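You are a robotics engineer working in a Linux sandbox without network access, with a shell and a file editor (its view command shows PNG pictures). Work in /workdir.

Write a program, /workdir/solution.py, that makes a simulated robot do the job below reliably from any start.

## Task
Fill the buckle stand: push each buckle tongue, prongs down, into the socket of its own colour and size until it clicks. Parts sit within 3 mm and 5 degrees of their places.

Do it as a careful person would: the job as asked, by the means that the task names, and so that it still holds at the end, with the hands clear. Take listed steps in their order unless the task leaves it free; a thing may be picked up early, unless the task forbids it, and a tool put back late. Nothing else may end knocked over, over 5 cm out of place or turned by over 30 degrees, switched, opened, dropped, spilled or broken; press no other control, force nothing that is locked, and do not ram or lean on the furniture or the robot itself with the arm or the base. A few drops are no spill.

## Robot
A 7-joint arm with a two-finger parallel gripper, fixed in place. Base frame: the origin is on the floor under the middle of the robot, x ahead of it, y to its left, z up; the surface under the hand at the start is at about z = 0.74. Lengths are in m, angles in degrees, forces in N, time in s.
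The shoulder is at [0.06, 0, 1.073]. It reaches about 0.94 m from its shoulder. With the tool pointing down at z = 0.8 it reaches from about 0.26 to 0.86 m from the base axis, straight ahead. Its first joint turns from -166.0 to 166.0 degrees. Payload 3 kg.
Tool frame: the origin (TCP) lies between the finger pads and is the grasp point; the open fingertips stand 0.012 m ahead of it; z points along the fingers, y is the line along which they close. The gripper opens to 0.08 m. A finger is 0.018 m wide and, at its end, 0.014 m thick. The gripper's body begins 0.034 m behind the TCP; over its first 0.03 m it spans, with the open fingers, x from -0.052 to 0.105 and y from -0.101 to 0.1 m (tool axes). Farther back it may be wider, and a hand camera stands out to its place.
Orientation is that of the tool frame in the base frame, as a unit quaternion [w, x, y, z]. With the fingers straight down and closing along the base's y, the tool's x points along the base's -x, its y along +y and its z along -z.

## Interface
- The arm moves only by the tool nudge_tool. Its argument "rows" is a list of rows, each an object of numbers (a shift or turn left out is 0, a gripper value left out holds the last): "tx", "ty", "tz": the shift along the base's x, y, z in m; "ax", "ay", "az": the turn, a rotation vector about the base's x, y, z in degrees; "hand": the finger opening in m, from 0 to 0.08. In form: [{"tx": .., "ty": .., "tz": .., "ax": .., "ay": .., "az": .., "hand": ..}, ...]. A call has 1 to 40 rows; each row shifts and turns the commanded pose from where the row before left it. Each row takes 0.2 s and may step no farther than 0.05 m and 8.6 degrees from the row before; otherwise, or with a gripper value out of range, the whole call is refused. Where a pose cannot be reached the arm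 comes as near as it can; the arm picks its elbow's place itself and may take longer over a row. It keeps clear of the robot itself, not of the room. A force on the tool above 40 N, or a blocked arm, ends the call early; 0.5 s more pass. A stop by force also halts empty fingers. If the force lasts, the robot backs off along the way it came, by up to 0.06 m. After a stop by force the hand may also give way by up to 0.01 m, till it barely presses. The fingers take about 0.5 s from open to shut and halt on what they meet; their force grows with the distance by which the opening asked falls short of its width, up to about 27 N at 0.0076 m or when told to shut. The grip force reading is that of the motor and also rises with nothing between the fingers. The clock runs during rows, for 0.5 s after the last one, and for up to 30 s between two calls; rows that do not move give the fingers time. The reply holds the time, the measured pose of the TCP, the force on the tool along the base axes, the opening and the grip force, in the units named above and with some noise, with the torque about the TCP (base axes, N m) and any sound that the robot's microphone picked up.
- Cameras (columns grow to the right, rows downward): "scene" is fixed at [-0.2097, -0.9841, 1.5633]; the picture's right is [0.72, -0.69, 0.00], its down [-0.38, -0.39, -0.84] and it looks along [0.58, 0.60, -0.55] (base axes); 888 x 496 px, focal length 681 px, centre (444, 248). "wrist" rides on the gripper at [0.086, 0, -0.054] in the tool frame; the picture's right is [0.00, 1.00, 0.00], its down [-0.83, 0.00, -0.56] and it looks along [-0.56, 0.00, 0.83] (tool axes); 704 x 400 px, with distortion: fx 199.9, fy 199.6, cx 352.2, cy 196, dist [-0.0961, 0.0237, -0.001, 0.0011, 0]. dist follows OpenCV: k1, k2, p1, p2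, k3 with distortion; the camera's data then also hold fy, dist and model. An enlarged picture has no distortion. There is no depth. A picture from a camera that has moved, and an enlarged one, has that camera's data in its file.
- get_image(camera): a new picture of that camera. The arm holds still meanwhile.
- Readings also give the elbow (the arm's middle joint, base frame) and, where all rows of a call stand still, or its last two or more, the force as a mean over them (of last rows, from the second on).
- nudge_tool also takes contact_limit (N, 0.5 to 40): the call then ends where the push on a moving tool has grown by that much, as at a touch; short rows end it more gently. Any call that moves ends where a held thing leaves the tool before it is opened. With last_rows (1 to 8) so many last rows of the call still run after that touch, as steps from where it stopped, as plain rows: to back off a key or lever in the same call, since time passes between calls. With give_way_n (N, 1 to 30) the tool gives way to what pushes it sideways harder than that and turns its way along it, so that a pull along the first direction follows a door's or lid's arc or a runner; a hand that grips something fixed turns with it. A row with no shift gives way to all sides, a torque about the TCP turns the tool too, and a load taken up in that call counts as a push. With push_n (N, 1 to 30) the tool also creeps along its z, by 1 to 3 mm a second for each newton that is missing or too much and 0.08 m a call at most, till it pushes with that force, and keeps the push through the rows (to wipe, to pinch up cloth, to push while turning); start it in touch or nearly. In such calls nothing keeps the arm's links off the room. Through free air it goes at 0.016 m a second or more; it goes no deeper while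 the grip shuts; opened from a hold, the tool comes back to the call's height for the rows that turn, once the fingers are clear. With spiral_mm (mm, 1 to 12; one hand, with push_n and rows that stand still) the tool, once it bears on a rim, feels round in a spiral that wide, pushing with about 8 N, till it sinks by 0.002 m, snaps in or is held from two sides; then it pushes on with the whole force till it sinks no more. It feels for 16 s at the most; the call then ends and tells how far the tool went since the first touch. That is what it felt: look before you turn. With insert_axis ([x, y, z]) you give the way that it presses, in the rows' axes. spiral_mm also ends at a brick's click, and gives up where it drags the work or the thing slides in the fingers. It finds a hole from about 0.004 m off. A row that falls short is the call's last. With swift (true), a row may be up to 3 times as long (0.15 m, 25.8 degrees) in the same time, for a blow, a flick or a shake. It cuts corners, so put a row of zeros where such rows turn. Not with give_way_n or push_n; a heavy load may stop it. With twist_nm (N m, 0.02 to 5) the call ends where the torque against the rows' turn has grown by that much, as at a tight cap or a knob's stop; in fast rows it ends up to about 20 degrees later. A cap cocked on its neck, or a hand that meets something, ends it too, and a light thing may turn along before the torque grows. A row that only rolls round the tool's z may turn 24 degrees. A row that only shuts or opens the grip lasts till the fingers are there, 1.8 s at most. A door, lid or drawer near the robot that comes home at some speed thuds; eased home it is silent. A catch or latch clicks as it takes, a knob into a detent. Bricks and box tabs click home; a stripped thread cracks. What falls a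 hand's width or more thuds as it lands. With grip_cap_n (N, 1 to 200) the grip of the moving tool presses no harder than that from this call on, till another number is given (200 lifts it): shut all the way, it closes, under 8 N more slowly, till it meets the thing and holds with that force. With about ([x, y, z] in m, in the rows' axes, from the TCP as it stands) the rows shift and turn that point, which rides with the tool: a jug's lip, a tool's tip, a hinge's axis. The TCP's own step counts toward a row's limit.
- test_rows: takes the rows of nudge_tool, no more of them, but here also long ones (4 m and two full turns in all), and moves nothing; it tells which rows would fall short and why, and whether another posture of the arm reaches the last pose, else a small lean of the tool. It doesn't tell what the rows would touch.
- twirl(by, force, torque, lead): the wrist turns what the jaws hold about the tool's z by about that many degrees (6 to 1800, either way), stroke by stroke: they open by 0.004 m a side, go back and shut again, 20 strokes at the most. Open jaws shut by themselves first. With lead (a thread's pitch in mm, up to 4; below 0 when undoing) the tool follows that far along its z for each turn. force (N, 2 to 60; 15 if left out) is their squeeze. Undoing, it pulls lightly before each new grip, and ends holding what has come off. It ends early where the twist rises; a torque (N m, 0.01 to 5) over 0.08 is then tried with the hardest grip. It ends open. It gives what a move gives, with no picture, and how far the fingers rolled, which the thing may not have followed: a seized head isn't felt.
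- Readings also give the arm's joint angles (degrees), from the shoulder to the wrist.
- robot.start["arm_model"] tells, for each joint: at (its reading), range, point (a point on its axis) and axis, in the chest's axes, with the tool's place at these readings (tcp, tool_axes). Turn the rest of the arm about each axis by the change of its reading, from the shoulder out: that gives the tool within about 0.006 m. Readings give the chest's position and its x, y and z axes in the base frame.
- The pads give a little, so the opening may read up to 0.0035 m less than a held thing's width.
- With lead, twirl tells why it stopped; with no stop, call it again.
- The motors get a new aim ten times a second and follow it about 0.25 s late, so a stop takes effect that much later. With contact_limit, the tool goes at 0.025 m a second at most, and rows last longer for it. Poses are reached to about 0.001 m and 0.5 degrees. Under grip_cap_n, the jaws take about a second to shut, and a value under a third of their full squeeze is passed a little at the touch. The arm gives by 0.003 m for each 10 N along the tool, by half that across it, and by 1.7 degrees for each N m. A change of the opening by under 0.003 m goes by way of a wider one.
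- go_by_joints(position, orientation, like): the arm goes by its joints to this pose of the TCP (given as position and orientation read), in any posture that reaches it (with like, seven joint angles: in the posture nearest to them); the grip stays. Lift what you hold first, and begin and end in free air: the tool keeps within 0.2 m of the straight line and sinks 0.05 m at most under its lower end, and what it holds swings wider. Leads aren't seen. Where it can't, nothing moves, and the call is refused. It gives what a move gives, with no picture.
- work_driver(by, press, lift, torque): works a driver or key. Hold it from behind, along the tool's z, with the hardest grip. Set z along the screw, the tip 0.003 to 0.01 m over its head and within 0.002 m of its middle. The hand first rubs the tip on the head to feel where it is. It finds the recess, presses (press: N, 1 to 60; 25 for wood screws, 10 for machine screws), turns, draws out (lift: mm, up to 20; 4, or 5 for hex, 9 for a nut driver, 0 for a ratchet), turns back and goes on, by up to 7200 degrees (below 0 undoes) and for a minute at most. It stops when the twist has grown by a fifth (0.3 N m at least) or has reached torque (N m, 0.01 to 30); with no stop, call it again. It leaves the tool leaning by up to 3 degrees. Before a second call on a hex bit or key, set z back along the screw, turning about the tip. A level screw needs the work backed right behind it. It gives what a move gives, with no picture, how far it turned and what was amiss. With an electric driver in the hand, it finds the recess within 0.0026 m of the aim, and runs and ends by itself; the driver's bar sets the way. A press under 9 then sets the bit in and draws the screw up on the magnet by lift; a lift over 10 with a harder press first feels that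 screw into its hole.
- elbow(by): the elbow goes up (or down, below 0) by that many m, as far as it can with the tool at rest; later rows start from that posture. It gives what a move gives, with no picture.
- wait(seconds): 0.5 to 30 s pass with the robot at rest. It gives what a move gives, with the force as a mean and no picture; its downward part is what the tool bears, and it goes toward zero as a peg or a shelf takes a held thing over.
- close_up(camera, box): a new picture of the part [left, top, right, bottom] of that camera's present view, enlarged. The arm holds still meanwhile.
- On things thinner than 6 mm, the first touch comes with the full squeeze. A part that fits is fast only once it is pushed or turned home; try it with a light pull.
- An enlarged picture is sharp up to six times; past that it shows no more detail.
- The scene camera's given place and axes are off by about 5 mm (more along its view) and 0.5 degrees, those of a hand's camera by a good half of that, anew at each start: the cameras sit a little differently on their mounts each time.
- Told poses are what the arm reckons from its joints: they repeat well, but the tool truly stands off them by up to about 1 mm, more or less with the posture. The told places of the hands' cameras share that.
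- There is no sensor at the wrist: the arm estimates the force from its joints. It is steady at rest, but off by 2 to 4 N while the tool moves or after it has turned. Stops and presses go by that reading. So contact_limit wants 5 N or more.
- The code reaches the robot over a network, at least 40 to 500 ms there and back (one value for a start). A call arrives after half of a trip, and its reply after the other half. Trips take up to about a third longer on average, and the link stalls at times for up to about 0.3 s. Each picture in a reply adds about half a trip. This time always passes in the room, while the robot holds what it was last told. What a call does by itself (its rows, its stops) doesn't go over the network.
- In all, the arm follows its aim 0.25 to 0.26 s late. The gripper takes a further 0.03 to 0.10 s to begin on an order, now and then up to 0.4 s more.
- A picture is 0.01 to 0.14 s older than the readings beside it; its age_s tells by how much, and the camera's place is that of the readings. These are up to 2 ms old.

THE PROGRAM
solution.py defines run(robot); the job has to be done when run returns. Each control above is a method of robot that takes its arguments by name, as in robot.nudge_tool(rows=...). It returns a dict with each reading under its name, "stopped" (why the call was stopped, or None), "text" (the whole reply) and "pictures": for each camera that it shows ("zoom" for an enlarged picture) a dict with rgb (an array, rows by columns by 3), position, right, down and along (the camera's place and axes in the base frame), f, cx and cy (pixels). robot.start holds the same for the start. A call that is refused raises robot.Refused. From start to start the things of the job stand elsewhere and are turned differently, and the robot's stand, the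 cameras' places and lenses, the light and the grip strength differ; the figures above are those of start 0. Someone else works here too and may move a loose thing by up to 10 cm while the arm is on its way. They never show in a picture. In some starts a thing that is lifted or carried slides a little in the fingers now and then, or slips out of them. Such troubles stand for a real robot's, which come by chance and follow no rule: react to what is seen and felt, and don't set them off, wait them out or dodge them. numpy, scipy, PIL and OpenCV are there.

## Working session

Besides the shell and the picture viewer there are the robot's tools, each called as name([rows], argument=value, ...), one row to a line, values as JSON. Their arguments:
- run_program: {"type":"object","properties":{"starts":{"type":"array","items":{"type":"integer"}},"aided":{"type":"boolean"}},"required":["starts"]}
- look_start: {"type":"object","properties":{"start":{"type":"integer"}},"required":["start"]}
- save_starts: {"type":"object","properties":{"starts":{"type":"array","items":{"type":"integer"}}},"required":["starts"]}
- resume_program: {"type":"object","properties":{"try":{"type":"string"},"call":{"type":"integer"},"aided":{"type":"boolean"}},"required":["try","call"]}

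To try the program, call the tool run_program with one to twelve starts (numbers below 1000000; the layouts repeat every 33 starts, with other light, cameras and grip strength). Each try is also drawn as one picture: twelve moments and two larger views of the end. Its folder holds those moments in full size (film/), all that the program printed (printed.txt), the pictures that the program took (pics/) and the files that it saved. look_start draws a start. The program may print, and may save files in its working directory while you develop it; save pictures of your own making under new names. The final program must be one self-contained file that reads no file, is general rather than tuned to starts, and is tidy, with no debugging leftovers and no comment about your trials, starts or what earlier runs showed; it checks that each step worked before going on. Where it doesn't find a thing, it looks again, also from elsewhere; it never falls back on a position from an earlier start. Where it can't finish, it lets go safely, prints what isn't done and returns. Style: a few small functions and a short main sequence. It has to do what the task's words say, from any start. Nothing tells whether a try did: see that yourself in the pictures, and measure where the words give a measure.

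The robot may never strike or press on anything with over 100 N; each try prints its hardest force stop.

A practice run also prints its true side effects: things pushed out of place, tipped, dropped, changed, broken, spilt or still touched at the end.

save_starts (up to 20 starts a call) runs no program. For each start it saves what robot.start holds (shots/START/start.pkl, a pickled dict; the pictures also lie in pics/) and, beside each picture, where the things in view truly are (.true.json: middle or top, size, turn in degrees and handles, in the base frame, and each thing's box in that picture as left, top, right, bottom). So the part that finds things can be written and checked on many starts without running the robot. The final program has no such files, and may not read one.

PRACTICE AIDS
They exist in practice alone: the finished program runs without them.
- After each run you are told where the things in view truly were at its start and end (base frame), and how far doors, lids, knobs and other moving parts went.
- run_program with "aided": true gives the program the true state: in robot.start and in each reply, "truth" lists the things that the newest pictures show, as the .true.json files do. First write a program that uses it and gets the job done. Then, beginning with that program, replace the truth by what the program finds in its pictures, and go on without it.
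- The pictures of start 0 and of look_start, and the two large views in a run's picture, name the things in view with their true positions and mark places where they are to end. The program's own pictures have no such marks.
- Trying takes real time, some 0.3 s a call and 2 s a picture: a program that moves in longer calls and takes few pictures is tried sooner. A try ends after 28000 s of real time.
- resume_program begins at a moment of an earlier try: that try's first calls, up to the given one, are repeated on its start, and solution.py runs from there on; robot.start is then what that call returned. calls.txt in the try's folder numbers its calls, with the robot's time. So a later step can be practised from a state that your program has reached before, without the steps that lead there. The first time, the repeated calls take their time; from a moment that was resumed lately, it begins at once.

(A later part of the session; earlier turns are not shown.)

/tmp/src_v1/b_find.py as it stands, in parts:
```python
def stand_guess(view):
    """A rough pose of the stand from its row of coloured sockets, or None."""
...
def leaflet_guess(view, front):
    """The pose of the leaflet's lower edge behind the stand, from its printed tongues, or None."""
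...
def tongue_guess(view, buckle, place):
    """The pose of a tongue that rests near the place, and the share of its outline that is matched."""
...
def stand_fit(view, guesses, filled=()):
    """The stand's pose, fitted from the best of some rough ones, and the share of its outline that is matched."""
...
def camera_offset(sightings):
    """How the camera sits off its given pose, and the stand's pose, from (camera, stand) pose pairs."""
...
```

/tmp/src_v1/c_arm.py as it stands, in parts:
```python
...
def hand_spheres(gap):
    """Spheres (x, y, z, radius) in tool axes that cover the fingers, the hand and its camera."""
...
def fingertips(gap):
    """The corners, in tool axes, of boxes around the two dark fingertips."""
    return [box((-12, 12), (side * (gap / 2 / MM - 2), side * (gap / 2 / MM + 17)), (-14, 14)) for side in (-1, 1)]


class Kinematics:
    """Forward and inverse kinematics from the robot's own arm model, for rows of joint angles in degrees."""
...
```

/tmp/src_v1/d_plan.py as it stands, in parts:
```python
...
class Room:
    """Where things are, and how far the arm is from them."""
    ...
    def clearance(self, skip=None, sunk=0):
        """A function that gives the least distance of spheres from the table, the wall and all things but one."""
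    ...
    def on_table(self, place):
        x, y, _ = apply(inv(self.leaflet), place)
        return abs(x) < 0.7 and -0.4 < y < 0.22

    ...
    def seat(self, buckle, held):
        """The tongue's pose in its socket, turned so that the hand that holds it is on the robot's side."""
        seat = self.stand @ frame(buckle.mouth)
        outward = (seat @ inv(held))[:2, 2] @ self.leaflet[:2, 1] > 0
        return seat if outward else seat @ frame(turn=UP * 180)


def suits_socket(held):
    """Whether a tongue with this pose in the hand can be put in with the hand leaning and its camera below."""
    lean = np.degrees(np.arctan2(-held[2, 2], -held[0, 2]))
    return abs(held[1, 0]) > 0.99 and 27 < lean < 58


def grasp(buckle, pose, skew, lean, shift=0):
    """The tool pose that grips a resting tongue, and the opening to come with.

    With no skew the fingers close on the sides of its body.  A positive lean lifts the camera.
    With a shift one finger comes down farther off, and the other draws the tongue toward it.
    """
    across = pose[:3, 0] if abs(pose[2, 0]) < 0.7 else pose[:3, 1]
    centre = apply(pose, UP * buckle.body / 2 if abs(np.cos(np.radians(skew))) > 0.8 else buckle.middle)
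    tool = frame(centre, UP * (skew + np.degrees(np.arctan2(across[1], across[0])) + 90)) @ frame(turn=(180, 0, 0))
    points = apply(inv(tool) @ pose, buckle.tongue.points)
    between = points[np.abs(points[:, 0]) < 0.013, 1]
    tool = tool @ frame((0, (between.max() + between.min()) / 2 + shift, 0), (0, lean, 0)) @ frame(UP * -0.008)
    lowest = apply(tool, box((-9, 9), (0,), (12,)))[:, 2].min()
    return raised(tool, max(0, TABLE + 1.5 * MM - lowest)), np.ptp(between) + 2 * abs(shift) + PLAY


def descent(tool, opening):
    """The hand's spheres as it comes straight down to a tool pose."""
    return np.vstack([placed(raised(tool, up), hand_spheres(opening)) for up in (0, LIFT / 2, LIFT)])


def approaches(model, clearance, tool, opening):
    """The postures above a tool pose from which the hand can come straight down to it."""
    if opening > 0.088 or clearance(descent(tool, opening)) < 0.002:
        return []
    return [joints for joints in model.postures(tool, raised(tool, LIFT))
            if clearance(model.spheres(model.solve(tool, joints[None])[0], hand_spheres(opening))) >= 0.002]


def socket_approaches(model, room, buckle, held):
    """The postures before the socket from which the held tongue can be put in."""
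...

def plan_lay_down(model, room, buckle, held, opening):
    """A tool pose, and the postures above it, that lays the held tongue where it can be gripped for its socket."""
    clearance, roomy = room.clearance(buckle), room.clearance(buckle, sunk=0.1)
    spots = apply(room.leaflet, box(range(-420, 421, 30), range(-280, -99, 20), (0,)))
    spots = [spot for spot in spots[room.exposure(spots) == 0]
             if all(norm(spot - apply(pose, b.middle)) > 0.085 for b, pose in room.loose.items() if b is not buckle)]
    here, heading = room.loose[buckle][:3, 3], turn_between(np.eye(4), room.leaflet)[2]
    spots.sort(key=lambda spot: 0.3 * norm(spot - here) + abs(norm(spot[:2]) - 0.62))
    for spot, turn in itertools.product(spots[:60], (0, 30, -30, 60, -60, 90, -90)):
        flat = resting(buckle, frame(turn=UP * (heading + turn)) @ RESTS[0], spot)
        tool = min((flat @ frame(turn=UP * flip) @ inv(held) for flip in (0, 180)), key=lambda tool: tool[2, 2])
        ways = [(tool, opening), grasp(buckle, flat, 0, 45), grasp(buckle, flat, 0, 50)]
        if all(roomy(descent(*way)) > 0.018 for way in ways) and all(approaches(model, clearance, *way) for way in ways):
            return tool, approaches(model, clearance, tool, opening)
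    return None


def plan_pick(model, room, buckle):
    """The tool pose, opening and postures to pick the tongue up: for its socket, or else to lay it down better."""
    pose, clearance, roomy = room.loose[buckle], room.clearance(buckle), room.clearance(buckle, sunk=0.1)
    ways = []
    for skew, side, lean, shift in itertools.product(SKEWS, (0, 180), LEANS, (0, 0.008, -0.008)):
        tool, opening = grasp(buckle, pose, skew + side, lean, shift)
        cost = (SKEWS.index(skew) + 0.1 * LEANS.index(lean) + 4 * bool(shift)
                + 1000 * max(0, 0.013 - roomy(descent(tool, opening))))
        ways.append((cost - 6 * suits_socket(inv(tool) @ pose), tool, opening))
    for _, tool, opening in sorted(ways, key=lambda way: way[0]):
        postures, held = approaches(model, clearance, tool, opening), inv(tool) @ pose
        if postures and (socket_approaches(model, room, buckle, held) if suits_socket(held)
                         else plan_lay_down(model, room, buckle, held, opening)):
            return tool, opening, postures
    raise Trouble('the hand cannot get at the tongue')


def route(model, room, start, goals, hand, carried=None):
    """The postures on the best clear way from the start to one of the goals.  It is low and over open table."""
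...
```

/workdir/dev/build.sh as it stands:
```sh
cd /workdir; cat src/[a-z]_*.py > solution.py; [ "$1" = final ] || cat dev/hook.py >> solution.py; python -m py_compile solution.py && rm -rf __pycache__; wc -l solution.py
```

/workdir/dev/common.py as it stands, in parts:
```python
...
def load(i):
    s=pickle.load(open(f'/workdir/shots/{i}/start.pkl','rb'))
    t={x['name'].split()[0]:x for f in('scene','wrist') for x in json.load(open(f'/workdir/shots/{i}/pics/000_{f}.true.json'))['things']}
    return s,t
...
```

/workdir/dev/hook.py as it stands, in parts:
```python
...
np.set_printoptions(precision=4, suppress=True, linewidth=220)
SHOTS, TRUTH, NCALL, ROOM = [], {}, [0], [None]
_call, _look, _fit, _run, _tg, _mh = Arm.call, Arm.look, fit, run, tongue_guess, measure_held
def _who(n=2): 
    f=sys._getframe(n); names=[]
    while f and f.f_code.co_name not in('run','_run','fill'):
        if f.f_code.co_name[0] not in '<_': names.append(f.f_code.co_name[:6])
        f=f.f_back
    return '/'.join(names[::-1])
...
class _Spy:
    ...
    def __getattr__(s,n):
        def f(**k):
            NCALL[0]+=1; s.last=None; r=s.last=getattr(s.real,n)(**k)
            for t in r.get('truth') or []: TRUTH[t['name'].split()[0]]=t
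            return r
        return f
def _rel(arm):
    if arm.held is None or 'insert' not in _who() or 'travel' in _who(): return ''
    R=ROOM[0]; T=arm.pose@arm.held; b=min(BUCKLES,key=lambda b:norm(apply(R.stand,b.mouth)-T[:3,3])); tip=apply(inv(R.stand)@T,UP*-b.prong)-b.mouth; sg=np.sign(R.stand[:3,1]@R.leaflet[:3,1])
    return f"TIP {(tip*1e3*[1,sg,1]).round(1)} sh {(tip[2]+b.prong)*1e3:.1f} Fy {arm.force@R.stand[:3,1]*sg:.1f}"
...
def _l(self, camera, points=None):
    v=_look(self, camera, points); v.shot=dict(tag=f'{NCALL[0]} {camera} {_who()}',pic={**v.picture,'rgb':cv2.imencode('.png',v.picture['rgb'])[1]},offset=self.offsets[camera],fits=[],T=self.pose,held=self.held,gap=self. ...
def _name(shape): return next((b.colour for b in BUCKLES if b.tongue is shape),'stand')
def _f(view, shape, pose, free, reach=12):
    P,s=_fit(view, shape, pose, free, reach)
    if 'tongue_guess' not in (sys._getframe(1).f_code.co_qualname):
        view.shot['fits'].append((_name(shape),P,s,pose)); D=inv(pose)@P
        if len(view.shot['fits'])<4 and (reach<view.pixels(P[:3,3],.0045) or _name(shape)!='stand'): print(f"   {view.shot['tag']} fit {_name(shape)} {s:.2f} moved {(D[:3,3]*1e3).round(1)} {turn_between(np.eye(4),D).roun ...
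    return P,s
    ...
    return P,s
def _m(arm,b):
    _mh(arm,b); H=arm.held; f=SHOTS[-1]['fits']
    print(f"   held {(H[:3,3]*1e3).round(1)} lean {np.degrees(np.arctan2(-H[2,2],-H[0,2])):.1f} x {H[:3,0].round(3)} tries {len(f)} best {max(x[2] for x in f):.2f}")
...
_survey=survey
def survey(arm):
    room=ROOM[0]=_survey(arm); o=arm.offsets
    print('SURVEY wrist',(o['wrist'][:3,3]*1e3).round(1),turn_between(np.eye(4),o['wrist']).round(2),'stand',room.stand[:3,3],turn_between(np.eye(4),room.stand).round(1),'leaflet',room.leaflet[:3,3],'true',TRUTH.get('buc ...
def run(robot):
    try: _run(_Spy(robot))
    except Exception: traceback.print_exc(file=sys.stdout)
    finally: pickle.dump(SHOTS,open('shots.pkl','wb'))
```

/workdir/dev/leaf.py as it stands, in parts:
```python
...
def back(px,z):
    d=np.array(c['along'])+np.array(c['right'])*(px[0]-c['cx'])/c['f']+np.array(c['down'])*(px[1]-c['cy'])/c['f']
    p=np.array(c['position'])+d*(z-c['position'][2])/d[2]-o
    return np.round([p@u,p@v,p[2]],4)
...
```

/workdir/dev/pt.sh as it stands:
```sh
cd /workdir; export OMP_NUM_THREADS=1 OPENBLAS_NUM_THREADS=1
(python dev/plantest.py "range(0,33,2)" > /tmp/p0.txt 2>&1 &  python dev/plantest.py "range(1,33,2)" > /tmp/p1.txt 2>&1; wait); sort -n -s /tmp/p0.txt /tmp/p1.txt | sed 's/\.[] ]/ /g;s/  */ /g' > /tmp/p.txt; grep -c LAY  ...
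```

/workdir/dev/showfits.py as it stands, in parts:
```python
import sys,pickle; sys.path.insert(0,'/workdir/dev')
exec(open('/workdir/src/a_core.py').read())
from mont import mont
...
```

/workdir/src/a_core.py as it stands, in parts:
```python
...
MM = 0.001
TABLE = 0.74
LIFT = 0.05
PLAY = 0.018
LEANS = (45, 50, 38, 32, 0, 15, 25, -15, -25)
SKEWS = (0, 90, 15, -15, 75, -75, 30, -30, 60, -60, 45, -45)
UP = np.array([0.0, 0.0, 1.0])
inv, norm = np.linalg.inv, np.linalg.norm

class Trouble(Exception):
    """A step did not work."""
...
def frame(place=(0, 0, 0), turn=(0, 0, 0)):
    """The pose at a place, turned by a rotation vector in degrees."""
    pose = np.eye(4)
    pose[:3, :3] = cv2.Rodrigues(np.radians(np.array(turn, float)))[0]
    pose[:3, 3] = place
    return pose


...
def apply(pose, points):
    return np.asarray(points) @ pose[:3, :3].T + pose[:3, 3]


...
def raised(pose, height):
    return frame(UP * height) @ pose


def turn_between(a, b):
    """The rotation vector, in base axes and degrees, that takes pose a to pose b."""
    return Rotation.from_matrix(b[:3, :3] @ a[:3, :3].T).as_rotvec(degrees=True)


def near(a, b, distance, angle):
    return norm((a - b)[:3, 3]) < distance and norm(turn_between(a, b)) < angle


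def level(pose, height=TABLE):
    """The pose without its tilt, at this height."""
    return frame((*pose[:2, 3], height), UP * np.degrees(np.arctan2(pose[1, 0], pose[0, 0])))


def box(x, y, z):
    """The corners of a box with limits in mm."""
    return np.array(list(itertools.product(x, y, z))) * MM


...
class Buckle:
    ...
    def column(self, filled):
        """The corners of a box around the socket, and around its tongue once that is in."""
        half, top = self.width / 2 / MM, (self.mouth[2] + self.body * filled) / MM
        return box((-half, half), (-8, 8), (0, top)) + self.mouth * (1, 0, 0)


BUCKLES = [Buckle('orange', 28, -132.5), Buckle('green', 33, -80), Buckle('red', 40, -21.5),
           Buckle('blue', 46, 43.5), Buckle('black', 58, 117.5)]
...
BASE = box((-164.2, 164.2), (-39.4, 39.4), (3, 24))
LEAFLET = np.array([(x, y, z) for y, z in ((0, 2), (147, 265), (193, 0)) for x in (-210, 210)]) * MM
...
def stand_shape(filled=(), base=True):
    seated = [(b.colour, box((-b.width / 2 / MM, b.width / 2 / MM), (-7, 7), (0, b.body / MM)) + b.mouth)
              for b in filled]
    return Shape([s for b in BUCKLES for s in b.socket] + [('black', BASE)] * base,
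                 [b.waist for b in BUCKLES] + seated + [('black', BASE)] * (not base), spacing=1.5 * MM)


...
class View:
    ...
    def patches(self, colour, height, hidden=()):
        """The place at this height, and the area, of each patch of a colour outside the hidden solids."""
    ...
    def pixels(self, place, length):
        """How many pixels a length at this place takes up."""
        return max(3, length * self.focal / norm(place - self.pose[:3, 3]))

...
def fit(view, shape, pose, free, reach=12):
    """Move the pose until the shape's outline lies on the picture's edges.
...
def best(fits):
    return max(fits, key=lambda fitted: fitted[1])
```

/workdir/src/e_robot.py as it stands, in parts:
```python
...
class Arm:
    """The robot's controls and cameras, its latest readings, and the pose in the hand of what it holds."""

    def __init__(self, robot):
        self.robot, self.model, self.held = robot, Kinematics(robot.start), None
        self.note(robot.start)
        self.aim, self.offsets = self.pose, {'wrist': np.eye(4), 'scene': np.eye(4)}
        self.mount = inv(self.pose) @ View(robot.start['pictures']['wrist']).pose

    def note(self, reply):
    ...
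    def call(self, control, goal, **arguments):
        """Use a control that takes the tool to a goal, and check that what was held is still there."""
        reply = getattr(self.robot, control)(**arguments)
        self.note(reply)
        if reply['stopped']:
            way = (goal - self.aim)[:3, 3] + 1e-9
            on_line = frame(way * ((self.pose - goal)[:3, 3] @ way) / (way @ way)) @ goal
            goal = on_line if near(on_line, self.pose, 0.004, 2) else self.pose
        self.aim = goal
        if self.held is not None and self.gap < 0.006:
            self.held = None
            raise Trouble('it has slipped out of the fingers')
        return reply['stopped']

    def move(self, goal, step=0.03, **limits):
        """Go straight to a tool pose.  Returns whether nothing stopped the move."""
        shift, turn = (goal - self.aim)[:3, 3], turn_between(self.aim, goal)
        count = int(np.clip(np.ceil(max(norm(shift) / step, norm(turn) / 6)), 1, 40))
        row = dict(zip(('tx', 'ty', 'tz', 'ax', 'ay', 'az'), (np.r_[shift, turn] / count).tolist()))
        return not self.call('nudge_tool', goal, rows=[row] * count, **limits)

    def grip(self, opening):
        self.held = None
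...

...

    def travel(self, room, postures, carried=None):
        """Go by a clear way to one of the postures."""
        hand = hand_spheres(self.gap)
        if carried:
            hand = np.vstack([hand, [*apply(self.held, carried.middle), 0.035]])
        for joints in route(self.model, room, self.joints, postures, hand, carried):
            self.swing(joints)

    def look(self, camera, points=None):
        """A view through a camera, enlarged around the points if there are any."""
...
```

View /workdir/dev/t.png

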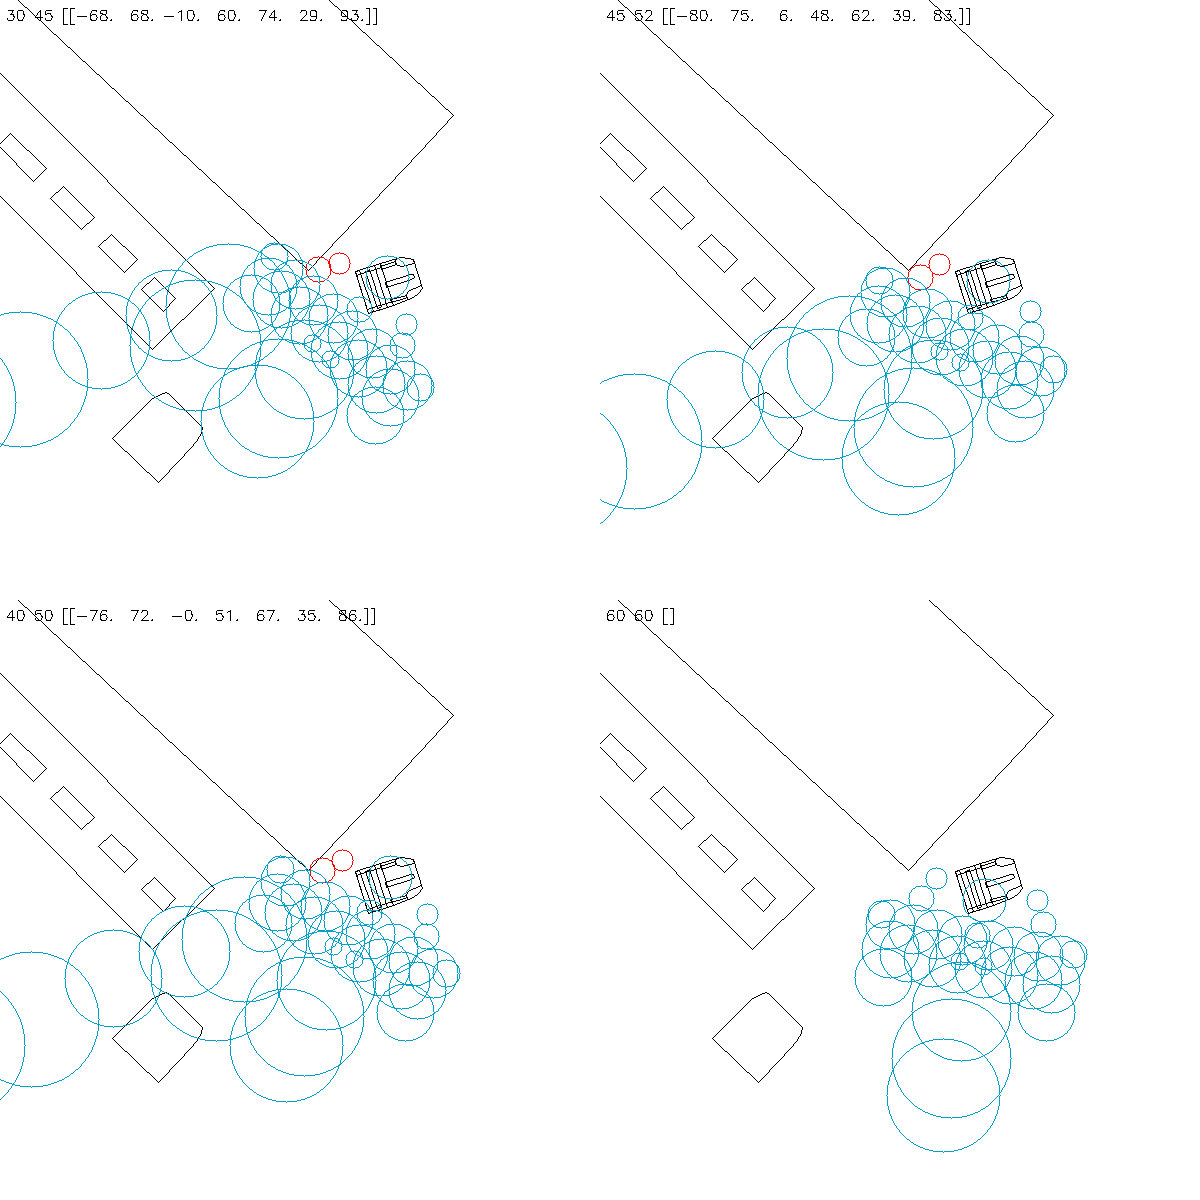

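```bash
cd /workdir && python - <<'EOF'
def sub(f,a,b):
    s=open(f).read(); assert s.count(a)==1,(f,a,s.count(a)); open(f,'w').write(s.replace(a,b))
sub('src/a_core.py',"SKEWS = (0, 90, 15, -15, 75, -75, 30, -30, 60, -60, 45, -45)\n","SKEWS = (0, 90, 15, -15, 75, -75, 30, -30, 60, -60, 45, -45)\nPLAYS = ((9, 9), (5, 5), (5, 21), (21, 5))\n")
sub('src/d_plan.py','''def grasp(buckle, pose, skew, lean, shift=0):
    """The tool pose that grips a resting tongue, and the opening to come with.

    With no skew the fingers close on the sides of its body.  A positive lean lifts the camera.
    With a shift one finger comes down farther off, and the other draws the tongue toward it.
    """''','''def grasp(buckle, pose, skew, lean, play=PLAYS[0]):
    """The tool pose that grips a resting tongue, and the opening to come with.

    With no skew the fingers close on the sides of its body.  A positive lean lifts the camera.
    The play tells how many mm away from the tongue each finger comes down.
    """''')
sub('src/d_plan.py','''    tool = tool @ frame((0, (between.max() + between.min()) / 2 + shift, 0), (0, lean, 0)) @ frame(UP * -0.008)
''','''    fingers = between.min() - play[0] * MM, between.max() + play[1] * MM
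    tool = tool @ frame((0, np.mean(fingers), 0), (0, lean, 0)) @ frame(UP * -0.008)
''')
sub('src/d_plan.py',"np.ptp(between) + 2 * abs(shift) + PLAY","np.ptp(fingers)")
sub('src/d_plan.py',"    if opening > 0.088 or clearance","    if opening > 0.081 or clearance")
sub('src/d_plan.py','''    for skew, side, lean, shift in itertools.product(SKEWS, (0, 180), LEANS, (0, 0.008, -0.008)):
        tool, opening = grasp(buckle, pose, skew + side, lean, shift)
        cost = (SKEWS.index(skew) + 0.1 * LEANS.index(lean) + 4 * bool(shift)
''','''    for skew, side, lean, play in itertools.product(SKEWS, (0, 180), LEANS, PLAYS):
        tool, opening = grasp(buckle, pose, skew + side, lean, play)
        cost = (SKEWS.index(skew) + 0.1 * LEANS.index(lean) + 3 * min(2, PLAYS.index(play))
''')
EOF
bash dev/pt.sh; grep -E "^(28|30) " /tmp/p.txt; grep -E "sk(15|30|45|60|75)| cl[0-9] " /tmp/p.txt | cut -c1-120
```

```text
19
0
28 orange 0.5s pick sk0 op45 cl97 45 n5 h0.28 dq64 q[ 1 17 -10 145 66 53 22 | ins(3) n6 h0.12 dq220 q[ 100 10 -38 146 -138 19 -198 
28 green 0.5s pick sk0 op50 cl31 45 n5 h0.11 dq182 q[ 84 12 -6 155 -117 36 -16 | ins(3) n5 h0.13 dq182 q[ 73 5 -19 149 -147 20 -198 
28 red 0.8s pick sk0 op57 cl8 38 n7 h0.13 dq164 q[ 13 27 -3 125 -130 13 -34 | ins(2) n6 h0.17 dq134 q[ -58 65 79 164 -153 57 101 
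28 blue 0.5s pick sk0 op63 cl80 45 n4 h0.12 dq136 q[ 78 26 4 131 -91 41 -35 | ins(1) n6 h0.18 dq148 q[ -70 68 80 161 -142 48 82 
28 black 1.5s pick sk0 op75 cl21 45 n4 h0.12 dq132 q[ 24 22 27 139 -10 67 9 | LAY 0.38 n5 h0.11 dq49 | pick sk0 op75 cl106 45 n3 h0.07 dq109 q[ -3 36 2 112 49 61 37 | ins(1) n7 h0.15 dq187 q[ -81 66 80 158 -138 36 71 
30 orange 0.6s pick sk0 op45 cl18 45 n4 h0.22 dq143 q[-82 44 -6 99 93 31 58 | ins(5) n7 h0.16 dq191 q[ -59 24 -12 124 116 23 -133 
30 green 0.5s pick sk0 op50 cl106 45 n7 h0.11 dq256 q[ -52 14 7 151 -140 33 -16 | ins(4) n7 h0.13 dq264 q[ -50 21 -15 127 124 21 -136 
30 red 4.4s pick sk45 op72 cl4 50 n8 h0.13 dq222 q[-80 75 6 48 57 39 86 | LAY 0.32 n5 h0.15 dq96 | pick sk0 op57 cl24 45 n7 h0.07 dq273 q[ -61 25 -6 132 -120 27 -28 | ins(2) n9 h0.14 dq251 q[ -26 21 -32 131 131 21 -134 
30 blue 1.2s pick sk0 op63 cl23 45 n6 h0.22 dq135 q[-29 65 -4 54 -3 105 -9 | LAY 0.04 n3 h0.11 dq20 | pick sk0 op63 cl34 45 n4 h0.07 dq143 q[ -64 37 32 120 -139 26 -48 | ins(2) n9 h0.18 dq278 q[ -7 21 -43 133 139 19 -133 
30 black 0.5s pick sk0 op75 cl65 45 n5 h0.13 dq175 q[-78 33 -5 118 109 29 42 | ins(2) n5 h0.15 dq167 q[ 16 25 -56 133 143 16 -125 
2 red 4.0s pick sk75 op78 cl50 45 n8 h0.13 dq236 q[-98 73 7 47 45 57 79 | LAY 0.22 n4 h0.11 dq47 | pick sk0 op57 cl70 45
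7 red 0.6s pick sk0 op57 cl8 38 n7 h0.13 dq196 q[ 20 55 8 89 -50 -1 -143 | ins(2) n8 h0.17 dq204 q[ 121 35 -60 133 154 2
17 red 2.0s pick sk15 op62 cl25 15 n6 h0.13 dq126 q[ -24 62 -12 67 7 38 -161 | LAY 0.23 n4 h0.11 dq67 | pick sk0 op57 cl
18 red 3.2s pick sk15 op62 cl8 32 n6 h0.17 dq150 q[ -3 70 16 60 -29 21 -166 | LAY 0.31 n5 h0.15 dq94 | pick sk0 op57 cl3
20 blue 0.5s pick sk0 op63 cl9 45 n7 h0.14 dq175 q[ 79 53 -9 84 115 5 70 | ins(5) n7 h0.14 dq179 q[ 75 37 -27 105 125 8 
21 red 1.6s pick sk15 op62 cl14 15 n7 h0.17 dq161 q[ -54 67 29 64 -32 42 -180 | LAY 0.26 n4 h0.15 dq63 | pick sk0 op57 c
28 red 0.8s pick sk0 op57 cl8 38 n7 h0.13 dq164 q[ 13 27 -3 125 -130 13 -34 | ins(2) n6 h0.17 dq134 q[ -58 65 79 164 -15
30 red 4.4s pick sk45 op72 cl4 50 n8 h0.13 dq222 q[-80 75 6 48 57 39 86 | LAY 0.32 n5 h0.15 dq96 | pick sk0 op57 cl24 45
32 red 1.7s pick sk15 op62 cl14 45 n7 h0.13 dq174 q[ -5 69 6 65 -40 1 -148 | LAY 0.31 n7 h0.11 dq184 | pick sk0 op57 cl3
```

```bash
cd /workdir && python - <<'EOF'
def sub(f,a,b):
    s=open(f).read(); assert s.count(a)==1,(f,a,s.count(a)); open(f,'w').write(s.replace(a,b))
# the arm knows what it carries
sub('src/e_robot.py','''    """The robot's controls and cameras, its latest readings, and the pose in the hand of what it holds."""''',
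'''    """The robot's controls and cameras, its latest readings, the tongue that it holds and that one's pose in the hand."""''')
sub('src/e_robot.py',"        self.robot, self.model, self.held = robot, Kinematics(robot.start), None\n","        self.robot, self.model, self.load, self.held = robot, Kinematics(robot.start), None, None\n")
sub('src/e_robot.py','''        if self.held is not None and self.gap < 0.006:
            self.held = None
''','''        if self.load and self.gap < 0.006:
            self.load = None
''')
sub('src/e_robot.py','''        self.held = None
        self.call('nudge_tool', self.aim''','''        self.load = None
        self.call('nudge_tool', self.aim''')
sub('src/e_robot.py','''    def travel(self, room, postures, carried=None):
        """Go by a clear way to one of the postures."""
        hand = hand_spheres(self.gap)
        if carried:
            hand = np.vstack([hand, [*apply(self.held, carried.middle), 0.035]])
        for joints in route(self.model, room, self.joints, postures, hand, carried):
''','''    def travel(self, room, postures):
        """Go by a clear way to one of the postures."""
        hand = hand_spheres(self.gap)
        if self.load:
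            hand = np.vstack([hand, [*apply(self.held, self.load.middle), 0.035]])
        for joints in route(self.model, room, self.joints, postures, hand, self.load):
''')
sub('src/d_plan.py','''def plan_lay_down(model, room, buckle, held, opening):
    """A tool pose, and the postures above it, that lays the held tongue where it can be gripped for its socket."""''',
'''def plan_lay_down(model, room, buckle, held, opening, leans=(45, 50)):
    """A tool pose, and the postures above it, that lays the held tongue where it can be gripped with these leans."""''')
sub('src/d_plan.py',"        ways = [(tool, opening), grasp(buckle, flat, 0, 45), grasp(buckle, flat, 0, 50)]\n","        ways = [(tool, opening)] + [grasp(buckle, flat, 0, lean) for lean in leans]\n")
sub('src/d_plan.py','''    if opening > 0.081 or clearance(descent(tool, opening)) < 0.002:''','''    if opening > 0.081 or clearance(descent(tool, opening)) < 0:''')
sub('src/d_plan.py','''hand_spheres(opening))) >= 0.002]''','''hand_spheres(0)[:5])) > 0.006]''')
EOF
cat > src/f_job.py <<'EOF'
# ---------------------------------------------------------------- looking round

def find_fixtures(arm):
    """The stand and the leaflet.  If they aren't seen, the arm swings out of the way and it looks again."""
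    home = arm.joints
    for swing, camera in itertools.product((0, 30, -30), ('scene', 'wrist')):
        if abs(arm.joints[0] - home[0] - swing) > 5:
            arm.swing(home + np.eye(7)[0] * swing)
        view = arm.look(camera)
        stand, score = stand_fit(view, [stand_guess(view)])
        if score > 0.5:
            stand, _ = stand_fit(arm.look(camera, apply(stand, stand_shape().corners)), [stand])
            leaflet = leaflet_guess(view, stand @ frame(turn=UP * 180 * (stand[:3, 1] @ stand[:3, 3] < 0)))
            if leaflet is not None:
                return camera, view.pose, stand, leaflet
    raise Trouble('the stand and its leaflet were not found')


def lookout(arm, room, across, turn):
    """Go where the hand camera overlooks the table in front of the stand."""
    tool = room.leaflet @ frame((across, -0.16, 0.2), UP * (turn - 90)) @ frame(turn=(180, 0, 0))
    arm.travel(room, arm.model.postures(tool))


def viewpoints(arm, room):
    """Each camera in turn: first with the arm where it is, then with the arm at places along the table."""
    yield from ('wrist', 'scene')
    if not arm.load:
        arm.grip(0.08)
    for across, turn in ((0, 0), (-0.2, 30), (0.2, -30), (-0.2, -60), (0.2, 60)):
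        with contextlib.suppress(Trouble):
            lookout(arm, room, across, turn)
            yield from ('wrist', 'scene')


def survey(arm):
    """Find the stand, the leaflet and the tongues, and true up both cameras on the stand."""
    camera, eye, seen, leaflet = find_fixtures(arm)
    room, sightings = Room(level(seen), level(leaflet)), []
    for across, turn in ((-0.05, -50), (0, 0), (0.05, 50)):
        lookout(arm, room, across, turn)
        view = arm.look('wrist', apply(room.stand, stand_shape().corners))
        stand, score = stand_fit(view, [room.stand, stand_guess(view)])
        if score > 0.6:
            sightings.append((view.pose, stand))
    if not sightings:
        raise Trouble('the hand camera does not see the stand')
    arm.offsets['wrist'], room.stand = camera_offset(sightings)
    room.leaflet = level(room.stand @ inv(seen) @ leaflet)
    if camera == 'scene':
        arm.offsets['scene'] = inv(eye) @ room.stand @ inv(seen) @ eye
    for camera in ('wrist', 'scene'):
        spot_tongues(arm, room, camera)
    return room


def spot_stand(room, view):
    """Note the stand's new place if it has been moved.  Returns whether it was seen."""
    pose, score = stand_fit(view, [stand_guess(view)], room.filled)
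    if score > 0.6 and not near(pose, room.stand, 0.005, 1.5):
        room.stand = level(pose)
    return score > 0.6


def spot_tongues(arm, room, camera, wanted=None):
    """Look once, and measure the wanted tongue and any that lies where none was known.  Returns whether it was seen."""
    view, found = arm.look(camera), False
    spot_stand(room, view)
    for buckle in [b for b in BUCKLES if b not in room.filled]:
        hidden = [apply(room.leaflet, LEAFLET), apply(room.stand, buckle.column(False))]
        if buckle.colour == 'black':
            hidden += [apply(room.stand, BASE)] + [apply(arm.pose, tip) for tip in fingertips(arm.gap)]
        known = apply(room.loose[buckle], buckle.middle) if buckle in room.loose else room.stand[:3, 3]
        places = [place for place, area in view.patches(buckle.colour, TABLE + buckle.thick / 2, hidden)
                  if 0.15 < area / buckle.width / (buckle.body + buckle.prong) < 3 and room.on_table(place)]
        for place in sorted(places, key=lambda place: norm(place - known))[:3]:
            if buckle is not wanted and buckle in room.loose and norm(place - known) < 0.02:
                break
            pose, score = tongue_guess(arm.look(camera, place + box((-40, 40), (-40, 40), (0,))), buckle, place)
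            if score > 0.5:
                room.loose[buckle], found = pose, found or buckle is wanted
                room.seen_table.append(apply(pose, buckle.tongue.corners))
                break
    return found


def find_tongue(arm, room, buckle):
    if not any(spot_tongues(arm, room, camera, buckle) for camera in viewpoints(arm, room)):
        raise Trouble('the tongue was not found')


def find_stand(arm, room):
    if not any(spot_stand(room, arm.look(camera)) for camera in viewpoints(arm, room)):
        raise Trouble('the stand was not found')


def measure_held(arm):
    """Measure the tongue's pose in the hand, where it may have slid or turned between the pads."""
    view, fits = arm.look('wrist', apply(arm.pose @ arm.held, arm.load.tongue.corners * 1.15)), []
    for turn, x, z in itertools.product((0, 15, -15, 30, -30), (0, 0.007, -0.007), (0, 0.007, -0.007)):
        guess = arm.pose @ frame((x, 0, z), (0, turn, 0)) @ arm.held
        fits.append(fit(view, arm.load.tongue, guess, (4, 4, 4, 6, 3, 3), view.pixels(guess[:3, 3], 3 * MM)))
        if best(fits)[1] > 0.75:
            break
    pose, score = best(fits)
    if score < 0.5:
        raise Trouble('it cannot be made out in the hand')
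    arm.held = inv(arm.pose) @ pose


def measure_socket(arm, room, buckle):
    """Measure the stand around one socket.  Returns whether it is still where it was."""
    view = arm.look('wrist', apply(room.stand, box((-100, 100), (-30, 30), (20, 80)) + buckle.mouth * (1, 0, 0)))
    reach = view.pixels(apply(room.stand, buckle.mouth), 2.5 * MM)
    pose, score = fit(view, stand_shape(room.filled, base=False), room.stand, (3, 3, 1.5, 0.1, 0.1, 0.7), reach)
    if score > 0.5:
        room.stand = pose
    return score > 0.5


# ---------------------------------------------------------------- the job

def pick(arm, room, buckle):
    """Pick a tongue up, once it has been seen from right above to lie where the grasp was planned."""
    find_tongue(arm, room, buckle)
    for _ in range(5):
        planned = room.loose[buckle]
        tool, opening, postures = plan_pick(arm.model, room, buckle)
        if abs(arm.gap - min(opening, 0.08)) > 0.003:
            arm.grip(opening)
        arm.travel(room, postures)
        find_tongue(arm, room, buckle)
        change = level(room.loose[buckle] @ inv(planned), 0)
        if near(change @ tool, tool, 0.003, 4) and near(raised(tool, LIFT), arm.pose, 0.005, 3):
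            break
    else:
        raise Trouble('the tongue keeps moving')
    tool = change @ tool
    arm.move(raised(tool, 0.025))
    if not arm.move(tool, 0.004, contact_limit=8) and not near(arm.pose, tool, 0.003, 3):
        raise Trouble('the hand touched something on its way down')
    arm.grip(0)
    if arm.gap < 0.006:
        raise Trouble('the fingers shut on nothing')
    place = apply(room.loose[buckle], buckle.middle)
    pose, score = tongue_guess(arm.look('wrist', place + box((-35, 35), (-35, 35), (0,))), buckle, place)
    arm.load, arm.held = buckle, inv(arm.pose) @ (pose if score > 0.5 else room.loose[buckle])
    arm.move(raised(tool, LIFT))
    measure_held(arm)


def let_go(arm, room, buckle):
    """Lay a held tongue down, if possible where it is easy to pick up, and lift the empty hand clear."""
    if arm.load:
        opening = min(arm.gap + PLAY, 0.08)
        plan = next(filter(None, (plan_lay_down(arm.model, room, buckle, arm.held, opening, leans)
                                  for leans in ((45, 50), ()))), None)
        if plan:
            arm.travel(room, plan[1])
        height = apply(arm.pose @ arm.held, buckle.tongue.corners)[:, 2].min() - TABLE
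        arm.move(raised(arm.pose, -height - 0.003), 0.003, contact_limit=6)
        room.loose[buckle] = arm.pose @ arm.held
        arm.grip(opening)
    if arm.pose[2, 3] < TABLE + LIFT:
        if arm.gap < buckle.width + 0.005:
            arm.grip(buckle.width + 0.012)
        arm.move(raised(arm.pose, LIFT))


def align(arm, room, buckle):
    """Bring the prongs just above the socket.  Returns the tool pose at which the tongue is home."""
    arm.travel(room, socket_approaches(arm.model, room, buckle, arm.held))
    for _ in range(6):
        measure_held(arm)
        if not suits_socket(arm.held):
            raise Trouble('the tongue has turned in the fingers')
        if not measure_socket(arm, room, buckle):
            arm.move(raised(arm.pose, LIFT))
            find_stand(arm, room)
            arm.travel(room, socket_approaches(arm.model, room, buckle, arm.held))
            continue
        home = room.seat(buckle, arm.held) @ inv(arm.held)
        hover = raised(home, buckle.prong + 0.006)
        if near(arm.pose, hover, 0.002, 1.5):
            return home
        arm.move(hover)
    raise Trouble('the tongue does not settle over its socket')


def enter(arm, room, buckle, home):
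    """Feel the prongs into the socket's mouth."""
    for aside in (0, 0.8, -0.8, 1.6, -1.6):
        line = frame(room.stand[:3, 1] * aside * MM) @ home
        arm.move(raised(line, buckle.prong + 0.003))
        arm.move(raised(line, buckle.prong - 0.012), 0.002, contact_limit=7)
        if arm.pose[2, 3] < home[2, 3] + buckle.prong - 0.006:
            return line
    raise Trouble('the prongs do not go in')


def press(arm, line):
    """Push the tongue down by stages.  Returns whether it clicked."""
    for depth in np.arange(0.002, 0.02, 0.004):
        arm.move(raised(line, -depth), 0.003, contact_limit=25)
        if 'snap' in arm.sound or 'click' in arm.sound:
            return True
        if arm.force[2] > 28:
            break
    return False


def insert(arm, room, buckle):
    """Put a tongue that is held the right way into its socket until it clicks, and draw the hand back."""
    if not (arm.load and socket_approaches(arm.model, room, buckle, arm.held)):
        return
    home = align(arm, room, buckle)
    try:
        if not press(arm, enter(arm, room, buckle, home)):
            raise Trouble('there was no click')
    except Trouble:
        arm.move(raised(home, buckle.prong + 0.015), 0.005, contact_limit=10)
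        raise
    arm.move(arm.pose)
    arm.grip(buckle.width + 0.008)
    room.filled.append(buckle)
    del room.loose[buckle]
    arm.move(frame(-0.05 * home[:3, 2]) @ arm.pose)


@contextlib.contextmanager
def reporting(subject):
    """Print a trouble and go on."""
    try:
        yield
    except Trouble as trouble:
        print(f'{subject}: {trouble}')


def fill(arm, room, buckle, attempts):
    """Bring one tongue into its socket, by way of a better place on the table if need be."""
    for step in (pick, insert, let_go) * attempts:
        if buckle not in room.filled and not (step is pick and arm.load):
            with reporting(f'{buckle.colour} tongue'):
                step(arm, room, buckle)


def run(robot):
    arm, filled = Arm(robot), []
    with reporting('Stopped'):
        room = survey(arm)
        filled = room.filled
        for buckle in BUCKLES * 2:
            fill(arm, room, buckle, 4)
        lookout(arm, room, 0, 0)
    missing = [buckle.colour for buckle in BUCKLES if buckle not in filled]
    print(f"Not done: the tongues in {', '.join(missing)} are not home." if missing else 'All five tongues are home.')
EOF
python - <<'EOF'
def sub(f,a,b):
    s=open(f).read(); assert s.count(a)==1,(f,a,s.count(a)); open(f,'w').write(s.replace(a,b))
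f='/workdir/dev/hook.py'
sub(f,"if arm.held is None or 'insert'","if not arm.load or 'insert'")
sub(f,"def _m(arm,b):\n    _mh(arm,b)","def _m(arm):\n    _mh(arm)")
sub(f,"held=self.held,","held=self.held if self.load else None,")
sub(f,"            for t in r.get('truth') or []: TRUTH[t['name'].split()[0]]=t\n",
"""            for t in r.get('truth') or []:
                key=t['name'].split()[0]; old=TRUTH.get(key); TRUTH[key]=t; a=ARM[0]
                if old and not (a.load and a.load.colour==key) and (norm(np.subtract(old['centre'],t['centre']))>.006 or abs((old['yaw']-t['yaw']+180)%360-180)>6) and not any(b.colour==key for b in (ROOM[0].filled if ROOM[0] else [])): print(f"   {NCALL[0]} MOVED {key} {old['centre']} {old['yaw']} -> {t['centre']} {t['yaw']} tilt {t.get('tilt')}")
""")
sub(f,"SHOTS, TRUTH, NCALL, ROOM = [], {}, [0], [None]","SHOTS, TRUTH, NCALL, ROOM, ARM = [], {}, [0], [None], [None]")
sub(f,"    room=ROOM[0]=_survey(arm)","    ARM[0]=arm; room=ROOM[0]=_survey(arm)")
sub(f,"        if len(view.shot['fits'])<4 and (","        if len(view.shot['fits'])<4 and 'spot_s' not in _who() and (")
s=open(f).read().replace("def run(robot):","""_ss=spot_stand
def spot_stand(room,view):
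    old=room.stand; r=_ss(room,view); view.shot['fits']=[]
    if room.stand is not old: print(f"   {view.shot['tag']} STAND UPDATE {((room.stand-old)[:3,3]*1e3).round(1)} {turn_between(old,room.stand).round(1)}")
    elif not r: print(f"   {view.shot['tag']} stand unseen")
    return r
def run(robot):"""); open(f,'w').write(s)
EOF
bash dev/build.sh; bash dev/pt.sh
```

```text
1019 solution.py
19
0
```

```bash
cd /workdir && python - <<'EOF'
def sub(f,a,b):
    s=open(f).read(); assert s.count(a)==1,(f,a,s.count(a)); open(f,'w').write(s.replace(a,b))
f='src/f_job.py'
sub(f,"    if not (arm.load and socket_approaches(","    if not (arm.load is buckle and socket_approaches(")
sub(f,"plan_lay_down(arm.model, room, buckle, arm.held, opening, leans)","plan_lay_down(arm.model, room, arm.load, arm.held, opening, leans)")
sub(f,"apply(arm.pose @ arm.held, buckle.tongue.corners)[:, 2].min()","apply(arm.pose @ arm.held, arm.load.tongue.corners)[:, 2].min()")
sub(f,"        room.loose[buckle] = arm.pose @ arm.held\n","        room.loose[arm.load] = arm.pose @ arm.held\n")
EOF
bash dev/build.sh
cat > dev/sum.sh <<'EOF'
for d in /workdir/runs/$1_*; do echo "== $(basename $d)"; grep -E "MOVED|tongue:|STAND|REFUSED|Stopped|Not done|All five|Traceback|Error|heard: [^s]|left|stopped" $d/printed.txt | cut -c1-${2:-200}; done
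EOF
```

```text
1019 solution.py
```

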